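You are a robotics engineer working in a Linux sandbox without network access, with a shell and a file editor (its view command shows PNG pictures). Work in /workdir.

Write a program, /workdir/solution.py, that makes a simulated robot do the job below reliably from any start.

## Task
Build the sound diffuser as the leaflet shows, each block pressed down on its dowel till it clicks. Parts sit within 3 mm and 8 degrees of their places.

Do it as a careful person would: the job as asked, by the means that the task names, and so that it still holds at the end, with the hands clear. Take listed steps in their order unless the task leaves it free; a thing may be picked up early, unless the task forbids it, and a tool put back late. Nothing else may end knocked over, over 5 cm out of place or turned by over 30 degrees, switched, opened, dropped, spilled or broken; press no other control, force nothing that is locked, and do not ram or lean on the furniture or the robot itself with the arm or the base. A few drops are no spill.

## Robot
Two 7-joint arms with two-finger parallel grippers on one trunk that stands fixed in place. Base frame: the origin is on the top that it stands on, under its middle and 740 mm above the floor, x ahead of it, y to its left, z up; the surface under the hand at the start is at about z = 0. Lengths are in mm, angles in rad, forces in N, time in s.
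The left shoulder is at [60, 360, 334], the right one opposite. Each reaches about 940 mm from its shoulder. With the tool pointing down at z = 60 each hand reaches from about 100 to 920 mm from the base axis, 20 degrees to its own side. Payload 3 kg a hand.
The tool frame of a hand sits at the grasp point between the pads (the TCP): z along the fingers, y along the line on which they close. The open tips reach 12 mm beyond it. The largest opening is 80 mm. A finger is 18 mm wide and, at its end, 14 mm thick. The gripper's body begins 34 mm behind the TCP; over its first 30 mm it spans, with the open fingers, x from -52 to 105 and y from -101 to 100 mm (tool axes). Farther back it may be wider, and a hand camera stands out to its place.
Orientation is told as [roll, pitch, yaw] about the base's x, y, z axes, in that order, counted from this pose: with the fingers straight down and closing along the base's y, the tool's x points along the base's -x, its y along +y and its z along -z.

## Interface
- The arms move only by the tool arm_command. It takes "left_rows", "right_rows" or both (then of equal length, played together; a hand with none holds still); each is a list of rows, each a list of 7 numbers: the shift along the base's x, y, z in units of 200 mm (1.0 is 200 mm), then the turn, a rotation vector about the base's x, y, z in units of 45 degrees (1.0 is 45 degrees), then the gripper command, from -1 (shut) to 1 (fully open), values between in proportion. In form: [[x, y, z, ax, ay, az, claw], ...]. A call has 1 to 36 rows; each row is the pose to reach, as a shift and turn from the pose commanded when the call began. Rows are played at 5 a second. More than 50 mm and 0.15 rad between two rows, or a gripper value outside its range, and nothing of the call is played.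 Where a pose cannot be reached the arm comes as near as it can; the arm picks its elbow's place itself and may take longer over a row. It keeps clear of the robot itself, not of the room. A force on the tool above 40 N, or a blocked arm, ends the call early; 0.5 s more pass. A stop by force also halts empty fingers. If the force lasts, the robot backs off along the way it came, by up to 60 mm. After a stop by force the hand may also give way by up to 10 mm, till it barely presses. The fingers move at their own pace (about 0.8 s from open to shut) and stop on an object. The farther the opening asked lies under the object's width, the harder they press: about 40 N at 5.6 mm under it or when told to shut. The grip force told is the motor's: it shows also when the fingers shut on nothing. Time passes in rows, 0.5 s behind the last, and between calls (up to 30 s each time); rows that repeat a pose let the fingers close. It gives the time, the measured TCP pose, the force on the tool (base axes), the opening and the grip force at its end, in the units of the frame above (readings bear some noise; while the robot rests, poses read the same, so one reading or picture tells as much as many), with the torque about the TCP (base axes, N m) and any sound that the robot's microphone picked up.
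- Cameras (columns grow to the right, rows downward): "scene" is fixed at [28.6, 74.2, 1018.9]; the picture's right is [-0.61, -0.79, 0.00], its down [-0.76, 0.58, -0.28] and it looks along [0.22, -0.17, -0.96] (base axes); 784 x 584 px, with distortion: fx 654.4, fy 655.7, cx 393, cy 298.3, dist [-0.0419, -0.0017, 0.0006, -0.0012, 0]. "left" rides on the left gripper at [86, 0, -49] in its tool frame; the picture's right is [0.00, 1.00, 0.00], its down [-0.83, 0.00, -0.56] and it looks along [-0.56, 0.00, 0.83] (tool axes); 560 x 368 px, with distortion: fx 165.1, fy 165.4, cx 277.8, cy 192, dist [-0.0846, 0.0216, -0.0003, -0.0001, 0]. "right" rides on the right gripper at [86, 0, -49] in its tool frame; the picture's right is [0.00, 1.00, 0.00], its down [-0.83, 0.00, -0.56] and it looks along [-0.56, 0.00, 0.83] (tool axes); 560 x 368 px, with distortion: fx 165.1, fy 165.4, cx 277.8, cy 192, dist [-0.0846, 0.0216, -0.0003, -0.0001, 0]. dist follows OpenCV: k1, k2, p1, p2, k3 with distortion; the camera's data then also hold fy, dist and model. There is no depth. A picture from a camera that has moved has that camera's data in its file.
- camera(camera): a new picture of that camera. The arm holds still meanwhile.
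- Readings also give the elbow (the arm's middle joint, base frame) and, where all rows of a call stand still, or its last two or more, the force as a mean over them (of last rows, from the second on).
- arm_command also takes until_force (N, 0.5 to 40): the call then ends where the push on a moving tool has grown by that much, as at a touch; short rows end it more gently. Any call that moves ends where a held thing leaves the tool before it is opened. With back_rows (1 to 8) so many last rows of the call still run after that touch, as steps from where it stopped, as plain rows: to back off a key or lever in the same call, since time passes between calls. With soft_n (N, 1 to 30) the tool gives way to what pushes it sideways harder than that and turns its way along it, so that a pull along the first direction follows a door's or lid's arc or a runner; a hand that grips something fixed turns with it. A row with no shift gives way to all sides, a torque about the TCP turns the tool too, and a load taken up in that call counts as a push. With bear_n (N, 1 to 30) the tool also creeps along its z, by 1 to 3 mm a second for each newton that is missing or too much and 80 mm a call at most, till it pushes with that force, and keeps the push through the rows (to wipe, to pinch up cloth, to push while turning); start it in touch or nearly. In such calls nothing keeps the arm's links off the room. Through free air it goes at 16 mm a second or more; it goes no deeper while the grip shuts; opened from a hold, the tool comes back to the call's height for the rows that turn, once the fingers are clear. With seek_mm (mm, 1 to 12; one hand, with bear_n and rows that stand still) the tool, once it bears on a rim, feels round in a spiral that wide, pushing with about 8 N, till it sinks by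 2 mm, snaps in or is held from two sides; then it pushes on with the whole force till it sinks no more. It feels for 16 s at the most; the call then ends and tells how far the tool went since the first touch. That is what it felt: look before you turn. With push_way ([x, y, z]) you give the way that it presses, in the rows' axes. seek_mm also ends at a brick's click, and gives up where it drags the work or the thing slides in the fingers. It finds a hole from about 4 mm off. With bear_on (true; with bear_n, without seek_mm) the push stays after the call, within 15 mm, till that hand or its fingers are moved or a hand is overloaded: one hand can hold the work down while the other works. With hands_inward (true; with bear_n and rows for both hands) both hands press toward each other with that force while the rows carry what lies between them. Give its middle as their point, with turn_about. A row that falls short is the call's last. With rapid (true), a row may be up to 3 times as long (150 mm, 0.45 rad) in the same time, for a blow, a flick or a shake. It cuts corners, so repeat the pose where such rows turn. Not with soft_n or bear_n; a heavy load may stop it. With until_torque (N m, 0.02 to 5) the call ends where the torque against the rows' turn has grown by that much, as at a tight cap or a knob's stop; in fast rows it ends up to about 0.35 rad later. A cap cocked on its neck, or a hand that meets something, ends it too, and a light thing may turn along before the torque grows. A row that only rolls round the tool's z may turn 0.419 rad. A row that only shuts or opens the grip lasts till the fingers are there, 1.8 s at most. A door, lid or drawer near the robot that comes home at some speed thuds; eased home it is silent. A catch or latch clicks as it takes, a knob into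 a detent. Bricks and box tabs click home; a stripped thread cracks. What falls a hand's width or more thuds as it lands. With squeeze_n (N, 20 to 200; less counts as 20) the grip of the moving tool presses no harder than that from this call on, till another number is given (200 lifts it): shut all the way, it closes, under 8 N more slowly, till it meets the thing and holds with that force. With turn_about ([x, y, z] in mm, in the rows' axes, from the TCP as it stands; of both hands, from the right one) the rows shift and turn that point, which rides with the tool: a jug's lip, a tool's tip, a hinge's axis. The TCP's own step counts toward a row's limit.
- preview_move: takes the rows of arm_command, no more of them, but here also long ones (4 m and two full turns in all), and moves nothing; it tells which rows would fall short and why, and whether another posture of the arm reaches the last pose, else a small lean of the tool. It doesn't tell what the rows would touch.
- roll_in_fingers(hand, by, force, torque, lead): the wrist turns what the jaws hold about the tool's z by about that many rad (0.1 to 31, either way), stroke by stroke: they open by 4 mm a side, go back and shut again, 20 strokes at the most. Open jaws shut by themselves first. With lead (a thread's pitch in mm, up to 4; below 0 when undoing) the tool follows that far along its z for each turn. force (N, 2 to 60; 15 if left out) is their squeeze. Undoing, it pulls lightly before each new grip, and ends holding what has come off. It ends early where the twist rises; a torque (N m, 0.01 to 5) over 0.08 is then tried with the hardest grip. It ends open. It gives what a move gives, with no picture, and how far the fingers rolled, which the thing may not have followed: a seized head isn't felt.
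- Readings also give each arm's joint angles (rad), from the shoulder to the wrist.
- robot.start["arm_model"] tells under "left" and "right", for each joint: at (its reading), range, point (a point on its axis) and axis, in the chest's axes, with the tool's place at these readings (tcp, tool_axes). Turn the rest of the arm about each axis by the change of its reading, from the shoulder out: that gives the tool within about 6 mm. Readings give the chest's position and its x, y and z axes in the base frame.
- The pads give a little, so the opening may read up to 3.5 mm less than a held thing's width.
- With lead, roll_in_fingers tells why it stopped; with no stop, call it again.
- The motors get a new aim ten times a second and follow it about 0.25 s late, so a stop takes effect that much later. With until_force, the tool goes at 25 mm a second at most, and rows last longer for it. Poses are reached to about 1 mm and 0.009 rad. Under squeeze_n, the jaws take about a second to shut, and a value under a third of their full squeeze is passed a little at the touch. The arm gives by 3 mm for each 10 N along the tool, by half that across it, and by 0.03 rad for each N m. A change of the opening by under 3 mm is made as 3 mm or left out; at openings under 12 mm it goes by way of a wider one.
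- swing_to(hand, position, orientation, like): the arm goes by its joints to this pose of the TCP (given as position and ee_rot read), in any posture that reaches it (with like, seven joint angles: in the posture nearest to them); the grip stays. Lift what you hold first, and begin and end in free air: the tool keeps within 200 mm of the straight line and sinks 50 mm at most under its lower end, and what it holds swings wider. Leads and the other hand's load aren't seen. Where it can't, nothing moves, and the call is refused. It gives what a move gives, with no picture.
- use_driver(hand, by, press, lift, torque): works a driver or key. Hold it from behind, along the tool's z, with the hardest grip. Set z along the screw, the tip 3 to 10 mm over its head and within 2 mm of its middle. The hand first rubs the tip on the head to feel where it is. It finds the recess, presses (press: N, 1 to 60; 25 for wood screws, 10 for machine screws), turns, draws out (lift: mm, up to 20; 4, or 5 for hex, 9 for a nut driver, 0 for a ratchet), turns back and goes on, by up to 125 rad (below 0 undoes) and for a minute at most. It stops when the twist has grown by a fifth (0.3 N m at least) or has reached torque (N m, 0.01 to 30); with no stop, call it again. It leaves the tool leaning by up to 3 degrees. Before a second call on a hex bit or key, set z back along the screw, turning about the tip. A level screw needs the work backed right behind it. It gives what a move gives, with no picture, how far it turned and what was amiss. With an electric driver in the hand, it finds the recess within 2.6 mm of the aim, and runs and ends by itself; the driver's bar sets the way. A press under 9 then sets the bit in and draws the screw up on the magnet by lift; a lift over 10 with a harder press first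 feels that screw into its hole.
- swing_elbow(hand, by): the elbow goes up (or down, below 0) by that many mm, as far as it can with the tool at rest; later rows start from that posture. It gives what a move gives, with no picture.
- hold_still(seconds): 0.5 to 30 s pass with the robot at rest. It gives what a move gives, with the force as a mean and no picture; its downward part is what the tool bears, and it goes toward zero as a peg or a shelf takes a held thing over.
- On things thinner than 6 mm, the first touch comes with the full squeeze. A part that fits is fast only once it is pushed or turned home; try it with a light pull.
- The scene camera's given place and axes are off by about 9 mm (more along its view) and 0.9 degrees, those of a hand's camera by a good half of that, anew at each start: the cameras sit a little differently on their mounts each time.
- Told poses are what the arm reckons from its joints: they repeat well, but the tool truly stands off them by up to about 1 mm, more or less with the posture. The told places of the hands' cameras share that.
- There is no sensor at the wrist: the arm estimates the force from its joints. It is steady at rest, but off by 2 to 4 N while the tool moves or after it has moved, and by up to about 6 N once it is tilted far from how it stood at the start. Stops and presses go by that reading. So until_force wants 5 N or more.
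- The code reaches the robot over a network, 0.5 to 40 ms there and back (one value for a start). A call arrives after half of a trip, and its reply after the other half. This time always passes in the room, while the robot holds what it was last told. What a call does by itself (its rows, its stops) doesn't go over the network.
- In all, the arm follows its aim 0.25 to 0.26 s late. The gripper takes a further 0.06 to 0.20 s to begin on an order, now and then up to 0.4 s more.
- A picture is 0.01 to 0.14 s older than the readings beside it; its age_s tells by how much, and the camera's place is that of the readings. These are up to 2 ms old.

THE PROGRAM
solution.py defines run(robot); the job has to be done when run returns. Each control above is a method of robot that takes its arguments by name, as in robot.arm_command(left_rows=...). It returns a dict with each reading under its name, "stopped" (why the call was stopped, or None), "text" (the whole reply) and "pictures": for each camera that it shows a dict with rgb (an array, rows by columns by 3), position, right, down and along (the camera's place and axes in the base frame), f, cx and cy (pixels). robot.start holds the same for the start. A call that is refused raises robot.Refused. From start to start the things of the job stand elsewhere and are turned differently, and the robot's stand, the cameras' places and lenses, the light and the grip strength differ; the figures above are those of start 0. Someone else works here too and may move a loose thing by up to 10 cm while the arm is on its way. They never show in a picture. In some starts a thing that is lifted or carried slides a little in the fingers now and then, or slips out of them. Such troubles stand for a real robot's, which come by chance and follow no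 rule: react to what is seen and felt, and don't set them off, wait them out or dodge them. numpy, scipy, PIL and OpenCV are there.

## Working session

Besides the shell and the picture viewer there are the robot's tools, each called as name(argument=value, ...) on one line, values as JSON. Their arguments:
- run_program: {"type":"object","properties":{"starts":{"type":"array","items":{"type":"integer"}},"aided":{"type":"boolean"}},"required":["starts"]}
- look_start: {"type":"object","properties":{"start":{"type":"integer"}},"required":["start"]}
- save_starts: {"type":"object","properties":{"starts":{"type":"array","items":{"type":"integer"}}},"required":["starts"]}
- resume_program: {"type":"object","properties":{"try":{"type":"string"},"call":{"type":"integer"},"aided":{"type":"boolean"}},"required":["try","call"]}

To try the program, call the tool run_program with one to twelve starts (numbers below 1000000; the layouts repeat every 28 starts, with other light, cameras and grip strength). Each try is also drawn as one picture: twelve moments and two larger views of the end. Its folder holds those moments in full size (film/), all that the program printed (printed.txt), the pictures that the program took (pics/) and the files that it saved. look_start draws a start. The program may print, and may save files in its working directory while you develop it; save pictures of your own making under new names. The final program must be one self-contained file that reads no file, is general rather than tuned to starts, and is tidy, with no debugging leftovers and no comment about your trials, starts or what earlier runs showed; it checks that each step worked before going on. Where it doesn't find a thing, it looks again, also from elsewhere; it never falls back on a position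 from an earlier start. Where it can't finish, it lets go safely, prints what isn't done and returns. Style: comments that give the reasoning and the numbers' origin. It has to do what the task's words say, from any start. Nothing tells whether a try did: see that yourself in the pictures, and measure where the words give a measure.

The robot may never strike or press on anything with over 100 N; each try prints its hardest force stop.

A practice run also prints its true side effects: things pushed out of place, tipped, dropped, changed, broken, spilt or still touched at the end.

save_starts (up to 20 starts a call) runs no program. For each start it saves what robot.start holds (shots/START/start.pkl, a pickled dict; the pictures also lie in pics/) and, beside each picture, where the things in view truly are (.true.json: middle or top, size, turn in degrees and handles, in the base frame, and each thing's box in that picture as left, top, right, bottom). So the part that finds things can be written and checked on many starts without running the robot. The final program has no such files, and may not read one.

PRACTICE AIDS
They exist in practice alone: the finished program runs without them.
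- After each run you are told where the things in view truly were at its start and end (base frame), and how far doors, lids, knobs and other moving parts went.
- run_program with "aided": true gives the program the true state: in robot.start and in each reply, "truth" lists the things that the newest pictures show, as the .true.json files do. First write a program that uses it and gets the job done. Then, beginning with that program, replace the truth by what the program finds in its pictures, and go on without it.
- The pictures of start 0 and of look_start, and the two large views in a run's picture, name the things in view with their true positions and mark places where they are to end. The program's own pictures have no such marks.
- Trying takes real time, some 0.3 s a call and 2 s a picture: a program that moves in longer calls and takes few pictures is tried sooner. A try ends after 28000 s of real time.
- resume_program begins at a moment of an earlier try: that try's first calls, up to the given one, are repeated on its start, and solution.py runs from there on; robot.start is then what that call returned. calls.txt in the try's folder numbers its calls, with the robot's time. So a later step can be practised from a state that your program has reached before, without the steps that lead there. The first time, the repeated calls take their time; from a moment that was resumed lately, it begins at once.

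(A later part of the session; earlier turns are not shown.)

View /tmp/a.png

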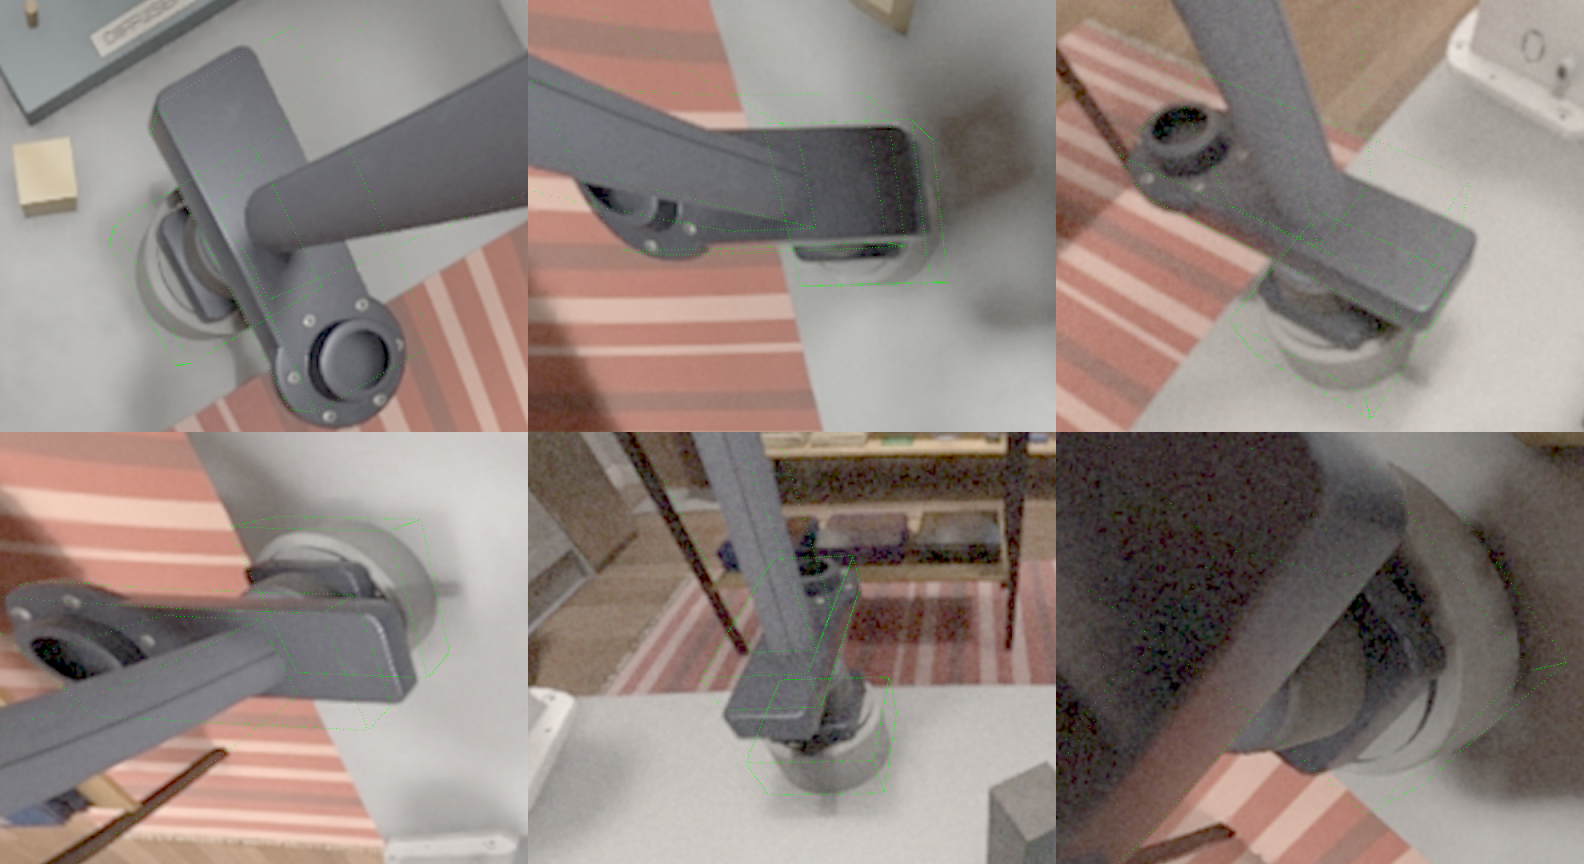

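```bash
cd /workdir/runs; sed -n 159,166p 020_start25/trace.txt | cut -c1-250;  sed -n 189,198p 020_start25/trace.txt | cut -c1-250; grep -B7 "met something" 020_start8/trace.txt | cut -c1-250; grep -h -B3 -A3 -E "above 40|force stop|over 40|stopped on its way|no way there" 020_start{9,22,6}/trace.txt | cut -c1-330; cat 020_start{9,22,6}/printed.txt | sort | uniq -c
```

```text
MOVE right pale [114.67  96.96  13.63] [114.61  96.97  26.03   3.84   0.     0.  ] 54.0 -> 17 [205.67 -55.23  44.9    3.07   0.     0.  ] cost 4.9 cpu 78
    290.5 r 33 [114.61  96.97 147.24   3.84   0.     0.  ]  err [-0.41  0.13 -0.44  0.06] F [-0.5 -0.3  1.7] w 54.0  
   pic 42 pick
  follow pale [114.65  97.14  13.18] d [-0.02  0.18 -0.45] score 0.76 sure 4.4 
    291.3 r 1 [114.54  97.22 147.24   3.84   0.     0.  ]  err [ 0.36  0.08 -0.24  0.23] F [-0.1 -0.5  1.5] w 54.0  
    292.8 r 20 [114.54  97.22  48.     3.84   0.     0.  ] {'until_force': 10} err [-0.14  0.68 78.6   0.23] F [-0.5 -1.7  1.4] w 54.0  ["right hand out of reach, approached as far as the arm can: row 5 (row 5: the arm would meet the robot's body; sh
TROUBLE the hand met something on its way down to a pale block
    293.7 r 2 [114.4   97.9  205.     3.85   0.01   0.01]  err [ 0.5 -0.7  0.4  0. ] F [-1.1  0.1  1.3] w 54.0  
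MOVE right pale [114.42  97.28  13.48] [121.9  103.61  25.73   3.84   0.    -0.27] 54.0 -> 17 [215.42 -55.22  44.8    3.06   0.    -0.26] cost 8.5 cpu 90
    345.0 r 33 [121.9  103.61 148.96   3.84   0.    -0.27]  err [ 0.4  -0.41  0.24 -0.22] F [-0.7  0.4  2.4] w 54.0  
   pic 50 pick
  follow pale [115.08  97.2   12.93] d [ 0.66 -0.07 -0.54] score 0.68 sure 1.9 
    345.8 r 1 [122.56 103.54 148.96   3.84   0.    -0.27]  err [ 0.64 -0.24  0.04 -0.26] F [-1.4  0.7  2.4] w 54.0  
    350.3 r 20 [122.56 103.54  49.48   3.84   0.    -0.27] {'until_force': 10} err [ 1.24  0.26 -0.28 -0.26] F [-0.9 -0.6  1.3] w 54.0  
   pic 51 pick
  follow GONE pale [115.08  97.2   12.93]
TROUBLE a pale block is no longer where it was
    351.8 r 4 [122.56 103.54 205.     3.84   0.    -0.27]  err [ 0.84 -0.24  0.1  -0.29] F [-1.1  1.5  1.1] w 54.0  
STOCK [0, 0, 0, 0] 8 13s d(359,-326,52)0.73/2.7 d(360,194,53)0.68/4.2 d(360,119,53)0.64/6.4 d(360,269,53)0.60/2.8 d(360,-401,52)0.59/1.9 r(284,-326,40)0.84/3.0 r(359,-251,41)0.76/4.4 r(285,119,41)0.73/8.6 r(285,-401,41)0.64/1.3 h(285,194,28)0.77/5.5 
MOVE left pale [ 223.41 -226.59   21.57] [ 223.18 -229.52   33.61   -3.09   -0.24    0.03] 54.0 -> 9 [ 272.54 -129.8    44.9    -3.13    0.      0.  ] cost 6.8 cpu 79
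    243.8 l 30 [ 223.18 -229.52  159.62   -3.09   -0.24    0.03]  err [-0.28 -0.18 -0.02  0.04] F [-0.1 -0.4  0.4] w 54.0  
   pic 36 pick
  follow pale [ 222.83 -226.5    21.33] d [-0.58  0.09 -0.23] score 0.56 sure 5.2 
    245.0 l 1 [ 223.07 -238.29  159.62   -3.09   -0.24    0.03]  err [-0.17  0.19 -0.62  0.18] F [ 0.4 -0.1  2.7] w 54.0  
    246.3 l 18 [ 223.07 -238.29   70.07   -3.09   -0.24    0.03] {'until_force': 10} err [-0.07 -0.51 72.73  0.18] F [ 0.3 -0.9  1. ] w 54.0  ['left hand out of reach, approached as far as the arm can: row 4 (row 4: the arm would meet the other arm; 
TROUBLE the hand met something on its way down to a pale block
   1838.7 r 1 [215.1  112.23  41.84   1.05  -0.    -0.52]  err [-0.4   0.87 -0.14  0.29] F [ 1.1 -0.9 -0.2] w 37.3  
   1841.5 r 29 [ 452.   -422.51  176.45   -1.57    0.      1.05]  err [-214.8   489.21   -4.65  137.62] F [ 1.5 -0.8 -0.6] w 37.3  ['right hand out of reach, approached as far as the arm can: row 8 (row 8: joint 1 at its end (1 is at the shoulder); short by 23.0 mm and 0.122 rad)']
   1843.5 r 7 [220.68 101.26 172.59   1.    -0.    -0.49]  err [-0.58  0.44  0.71 -0.14] F [ 0.9 -0.2 -2.3] w 37.3  
TROUBLE the right hand stopped on its way (out of reach)
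   1844.2 r 1 [220.68 101.26 172.79   1.    -0.    -0.49]  err [-0.58  0.14  0.21 -0.17] F [ 0.9  0.  -2.5] w 37.3  
   1852.0 r 22 [ 461.26 -420.03  176.16   -1.05    0.      1.05]  err [-1.06 -0.07 -0.56  0.13] F [ 0.7 -1.7 -1. ] w 37.3  
   1856.7 r 21 [ 461.26 -420.03   71.45   -1.05    0.      1.05] {'until_force': 10} err [-0.86  0.23 -0.25  0.13] F [ 1.3 -0.7 -0.3] w 37.3  
      3 Done: every block has clicked onto its dowel.
      1 a honey block is no longer where it was; looking again
      1 a pale block found no flat place to stand; looking again
      7 a pale block has slid too far in the fingers to be pressed; looking again
      2 a pale block is no longer where it was; looking again
     30 test drop; looking again
      1 the right hand stopped on its way (out of reach); looking again
```

```bash
cd /workdir/runs; grep -n -E "^(MOVE|TROUBLE|DROP|STOCK)|tumbled|lost" 020_start22/trace.txt | cut -c1-175 | grep -n -B8 -A16 -E "> \[ ?(299|300|301)\.[0-9]* +-3[2-4]" | head -60
```

```text
76-724:  tumbled honey pics 179 n 12 [288.19 -69.85  27.5 ] 45 -> [287.92 -70.2   27.53] tilt 1 lean 1 score 0.70 7s TRUE d [1.08 0.2  1.47] tilt 0
77-725:STOCK [0, 0, 0, 0] 12 59s d(379,326,53)0.74/4.4 d(376,400,54)0.68/2.5 d(359,-124,53)0.61/5.4 d(359,-199,52)0.55/3.3 d(374,477,52)0.54/1.1 r(285,-124,39)0.72/4.8 r(284,-199
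78-729:MOVE left honey [306.   -19.17  28.24] [299.31  -7.94  43.76  -1.13   0.08  -0.07] 54.0 -> None [294.84  70.29  76.8   -1.57   0.    -0.26] cost 5.3 cpu 484
79-752:MOVE left honey [294.34  54.27  63.87] [294.29  37.82  76.39  -4.72  -0.    -0.52] 54.0 -> None [248.   400.51  41.45   1.57   0.     1.05] cost 7.4 cpu 486
80-766:DROP honey row 5 60 at [293.71  67.75 153.3 ]
81-768:TROUBLE test drop
82-781:  lost [('honey', array([294.,  68., 178.]))]
83-782:  tumbled honey pics 192 n 4 [293.84  67.79 178.02] 130 -> [300.32 -31.45  26.13] tilt 0 lean 0 score 0.50 8s TRUE d [ 0.68 -1.55  1.37] tilt 81
84:791:  tumbled honey pics 196 n 8 [300.32 -31.45  26.13] 45 -> [299.93 -33.37  27.78] tilt 82 lean 9 score 0.66 7s TRUE d [ 1.07  0.37 -0.28] tilt 81
85:796:  tumbled honey pics 198 n 10 [293.84  67.79 178.02] 130 -> [299.87 -33.43  27.57] tilt 82 lean 9 score 0.66 10s TRUE d [ 1.13  0.43 -0.07] tilt 81
86-809:  tumbled honey pics 202 n 14 [  13.48 -549.81   26.7 ] 45 -> [ -20.8  -567.83  224.48] tilt 90 lean 9 score 0.37 6s TRUE d [ 230.8   367.83 -195.48] tilt 0
87:822:  tumbled honey pics 208 n 20 [293.84  67.79 178.02] 130 -> [300.38 -33.15  27.91] tilt 82 lean 9 score 0.63 11s TRUE d [ 0.62  0.15 -0.41] tilt 81
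88:831:  tumbled honey pics 212 n 24 [300.57 -30.96  27.09] 45 -> [300.14 -33.39  27.92] tilt 82 lean 9 score 0.73 7s TRUE d [ 0.86  0.39 -0.42] tilt 81
89:832:  tumbled honey pics 212 n 24 [293.84  67.79 178.02] 130 -> [300.43 -33.2   27.95] tilt 81 lean 9 score 0.71 10s TRUE d [ 0.57  0.2  -0.45] tilt 81
90-841:  tumbled honey pics 216 n 28 [ 439.18 -530.57   21.9 ] 45 -> [ 472.59 -525.03   20.73] tilt 90 lean 0 score 0.10 6s TRUE d [-262.59  325.03    8.27] tilt 0
91-842:STOCK [0, 1, 0, 0] 28 85s d(379,326,53)0.74/4.4 d(376,400,54)0.68/2.5 d(359,-124,53)0.61/5.4 d(359,-199,52)0.55/3.3 d(374,477,52)0.54/1.1 r(285,-124,39)0.72/4.8 r(284,-199
92-843:MOVE right honey [211.93 -80.61  28.96] [211.93 -80.61  47.86   3.14   0.     0.  ] 54.0 -> 18 [214.29  87.38  63.9    3.2    0.     0.  ] cost 1.7 cpu 576
93-857:DROP honey row 13 11 at [214.26  87.77  60.85]
94-859:TROUBLE test drop
95-871:  lost [('honey', array([294.,  68., 178.])), ('honey', array([214.,  87.,  86.])), ('honey', array([288., -70.,  28.]))]
96:872:  tumbled honey pics 223 n 4 [293.84  67.79 178.02] 130 -> [300.93 -32.41  29.21] tilt 82 lean 8 score 0.50 8s TRUE d [ 0.07 -0.59 -1.71] tilt 81
97-873:  tumbled honey pics 223 n 4 [214.46  86.97  86.05] 130 -> [215.32  88.13  45.15] tilt 1 lean 1 score 0.34 7s TRUE d [-0.32 -0.13  0.85] tilt 0
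98-874:  tumbled honey pics 223 n 4 [287.92 -70.2   27.53] 130 -> [287.8  -80.38  30.54] tilt 1 lean 1 score 0.60 7s TRUE d [-0.8  -0.62 -1.54] tilt 0
99:883:  tumbled honey pics 227 n 8 [287.8  -80.38  30.54] 45 -> [300.58 -32.67  28.78] tilt 82 lean 9 score 0.65 7s TRUE d [ 0.42 -0.33 -1.28] tilt 81
100-884:  tumbled honey pics 227 n 8 [293.84  67.79 178.02] 130 -> [214.12  87.58  46.16] tilt 0 lean 0 score 0.57 11s TRUE d [ 0.88  0.42 -0.16] tilt 0
101-885:  tumbled honey pics 227 n 8 [214.46  86.97  86.05] 130 -> [214.16  87.6   46.12] tilt 0 lean 0 score 0.56 12s TRUE d [ 0.84  0.4  -0.12] tilt 0
102-886:  tumbled honey pics 227 n 8 [287.92 -70.2   27.53] 130 -> [287.29 -80.41  30.02] tilt 1 lean 1 score 0.69 11s TRUE d [-0.29 -0.59 -1.02] tilt 0
103-895:  tumbled honey pics 231 n 12 [287.88 -80.94  28.96] 45 -> [286.5  -80.86  30.01] tilt 0 lean 0 score 0.58 7s TRUE d [ 0.5  -0.14 -1.01] tilt 0
104-896:  tumbled honey pics 231 n 12 [293.84  67.79 178.02] 130 -> [213.98  87.17  47.15] tilt 1 lean 1 score 0.70 12s TRUE d [ 1.02  0.83 -1.15] tilt 0
105-897:  tumbled honey pics 231 n 12 [214.46  86.97  86.05] 130 -> [214.11  87.27  47.14] tilt 0 lean 0 score 0.65 12s TRUE d [ 0.89  0.73 -1.14] tilt 0
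106-898:  tumbled honey pics 231 n 12 [287.92 -70.2   27.53] 130 -> [288.17 -74.57  73.77] tilt 90 lean 0 score 0.07 11s TRUE d [ -1.17  -6.43 -44.77] tilt 0
107-908:  tumbled honey pics 235 n 16 [213.98  87.17  47.15] 45 -> [214.45  87.83  46.72] tilt 0 lean 0 score 0.69 7s TRUE d [ 0.55  0.17 -0.72] tilt 0
108-909:STOCK [0, 0, 0, 0] 16 122s d(379,326,53)0.74/4.4 d(376,400,54)0.68/2.5 d(359,-124,53)0.61/5.4 d(359,-199,52)0.55/3.3 d(374,477,52)0.54/1.1 r(285,-124,39)0.72/4.8 r(284,-19
109-925:MOVE left honey [214.45  87.83  46.72] [214.4   87.7   65.62  -1.52   0.     0.01] 54.0 -> 18 [214.4   87.7   65.62  -1.52   0.     0.01] cost 1.7 cpu 701
110-939:DROP honey row 3 6 at [213.88  87.75 160.03]
111-941:TROUBLE test drop
112-953:  lost [('honey', array([214.,  88., 185.]))]
113-954:  tumbled honey pics 246 n 4 [214.08  87.75 184.83] 130 -> [248.44  83.26  50.17] tilt 56 lean 34 score 0.58 6s TRUE d [ 0.56 -1.26 -0.67] tilt 55
114-963:  tumbled honey pics 250 n 8 [248.44  83.26  50.17] 45 -> [248.68  81.96  49.6 ] tilt 56 lean 34 score 0.70 7s TRUE d [ 0.32  0.04 -0.1 ] tilt 55
115-964:STOCK [0, 0, 0, 0] 8 17s d(379,326,53)0.74/4.4 d(376,400,54)0.68/2.5 d(359,-124,53)0.61/5.4 d(359,-199,52)0.55/3.3 d(374,477,52)0.54/1.1 r(285,-124,39)0.72/4.8 r(284,-199,
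```

```bash
cd /workdir/runs; grep -n -E "stop|force" 020_start9/calls.txt | grep -v until_force | head; grep -n -E "F \[.*w [0-9.]+ [a-z]" 020_start{9,22,6}/trace.txt | grep -v "until_force" | cut -c1-260 | head -20; grep -B12 "no flat" 020_start22/trace.txt | cut -c1-220
```

```text
020_start9/trace.txt:138:    241.4 r 1 [208.16 -66.71  45.73   1.63  -0.     0.  ]  err [-0.46 -0.29 -0.33 -0.35] F [-0.8  0.   1.4] w 47.2 row 1 (right): the force on the tool passed its limit at 40 N (the reading 
020_start9/trace.txt:198:    325.8 l 3 [ 292.52 -150.8    56.08   -1.5    -0.     -0.  ] {'bear_n': 16, 'seek_mm': 3, 'push_way': [0, 0, -1]} err [-3.82  3.9  -9.58  0.99] F [0.6 1.1 2.4] w 37.3 row 3 (left): it sank and bears again, or is held from two sides;
020_start9/trace.txt:1392:   1894.4 l 3 [ 209.34 -142.33  125.85   -3.08    0.     -0.27] {'bear_n': 16, 'seek_mm': 3, 'push_way': [0, 0, -1]} err [ -1.94   0.03 -11.65   0.14] F [ 1.3 -0.6  1. ] w 37.6 row 3 (left): it sank and bears again, or is held from tw
020_start22/trace.txt:579:   1016.1 r 3 [213.25 128.05  56.66   1.64  -0.     0.  ] {'bear_n': 16, 'seek_mm': 3, 'push_way': [0, 0, -1]} err [  0.05   0.15 -10.36   0.14] F [ 0.  -1.6  4.8] w 37.4 row 3 (right): it sank and bears again, or is held from two sid
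020_start22/trace.txt:1093:   1973.2 l 3 [332.26  54.11  73.26  -3.09  -0.    -0.01] {'bear_n': 16, 'seek_mm': 3, 'push_way': [0, 0, -1]} err [  0.04   1.89 -10.76  -0.04] F [-2.1 -2.1 -5.3] w 37.7 row 3 (left): it sank and bears again, or is held from two sid
020_start6/trace.txt:999:   1563.8 r 3 [264.1   -2.77  55.47   1.59   0.    -0.01] {'bear_n': 16, 'seek_mm': 3, 'push_way': [0, 0, -1]} err [-1.1  -2.83 -9.57  0.22] F [ 0.3 -1.5  3.1] w 37.5 row 3 (right): it sank and bears again, or is held from two sides; t
  follow pale [216.76 410.07  16.32] d [ 0.11 -0.27 -0.32] score 0.71 sure 2.6 
    909.2 l 1 [211.63 405.38  54.     0.74   0.     0.79]  err [ 1.07 -0.18 -0.6  -0.08] F [ 1.3  2.5 -3.1] w 53.4  
    910.9 l 6 [211.63 405.38  27.87   0.74   0.     0.79] {'until_force': 10} err [ 1.17 -0.88 -0.67 -0.2 ] F [ 2.2  1.4 -1.6] w 53.4  
   pic 129 pick
  follow pale [216.71 410.26  16.19] d [-0.05  0.19 -0.14] score 0.67 sure 2.6 
    912.4 l 1 [211.63 405.38  27.87   0.74   0.     0.79]  err [ 1.27 -0.88 -0.27 -0.2 ] F [ 2.4  1.1 -1.3] w 37.7  
    916.7 l 19 [ 85.05 124.   159.05   0.     0.     0.79]  err [ 1.05  0.   -0.25 -0.09] F [ 0.4  2.7 -3.2] w 37.7  
    921.5 l 21 [ 85.05 124.    54.05   0.     0.     0.79] {'until_force': 10} err [ 1.05 -1.4   0.05 -0.09] F [-1.2  3.  -1.3] w 37.7  
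   pic 130 check_hold
  hold [-21.73  -0.02   9.57] pitch 40.58 score 0.71
    922.3 l 1 [ 85.13 124.02  54.05   0.     0.     0.86]  err [ 1.37 -1.42 -0.05 -0.32] F [-1.1  2.9 -1.8] w 37.7  
    925.0 l 11 [ 85.13 124.02  27.23   0.     0.     0.86] {'until_force': 10} err [ 1.27 -0.52 -0.33 -0.25] F [ 1.   2.1 -3. ] w 37.7  
TROUBLE a pale block found no flat place to stand
```

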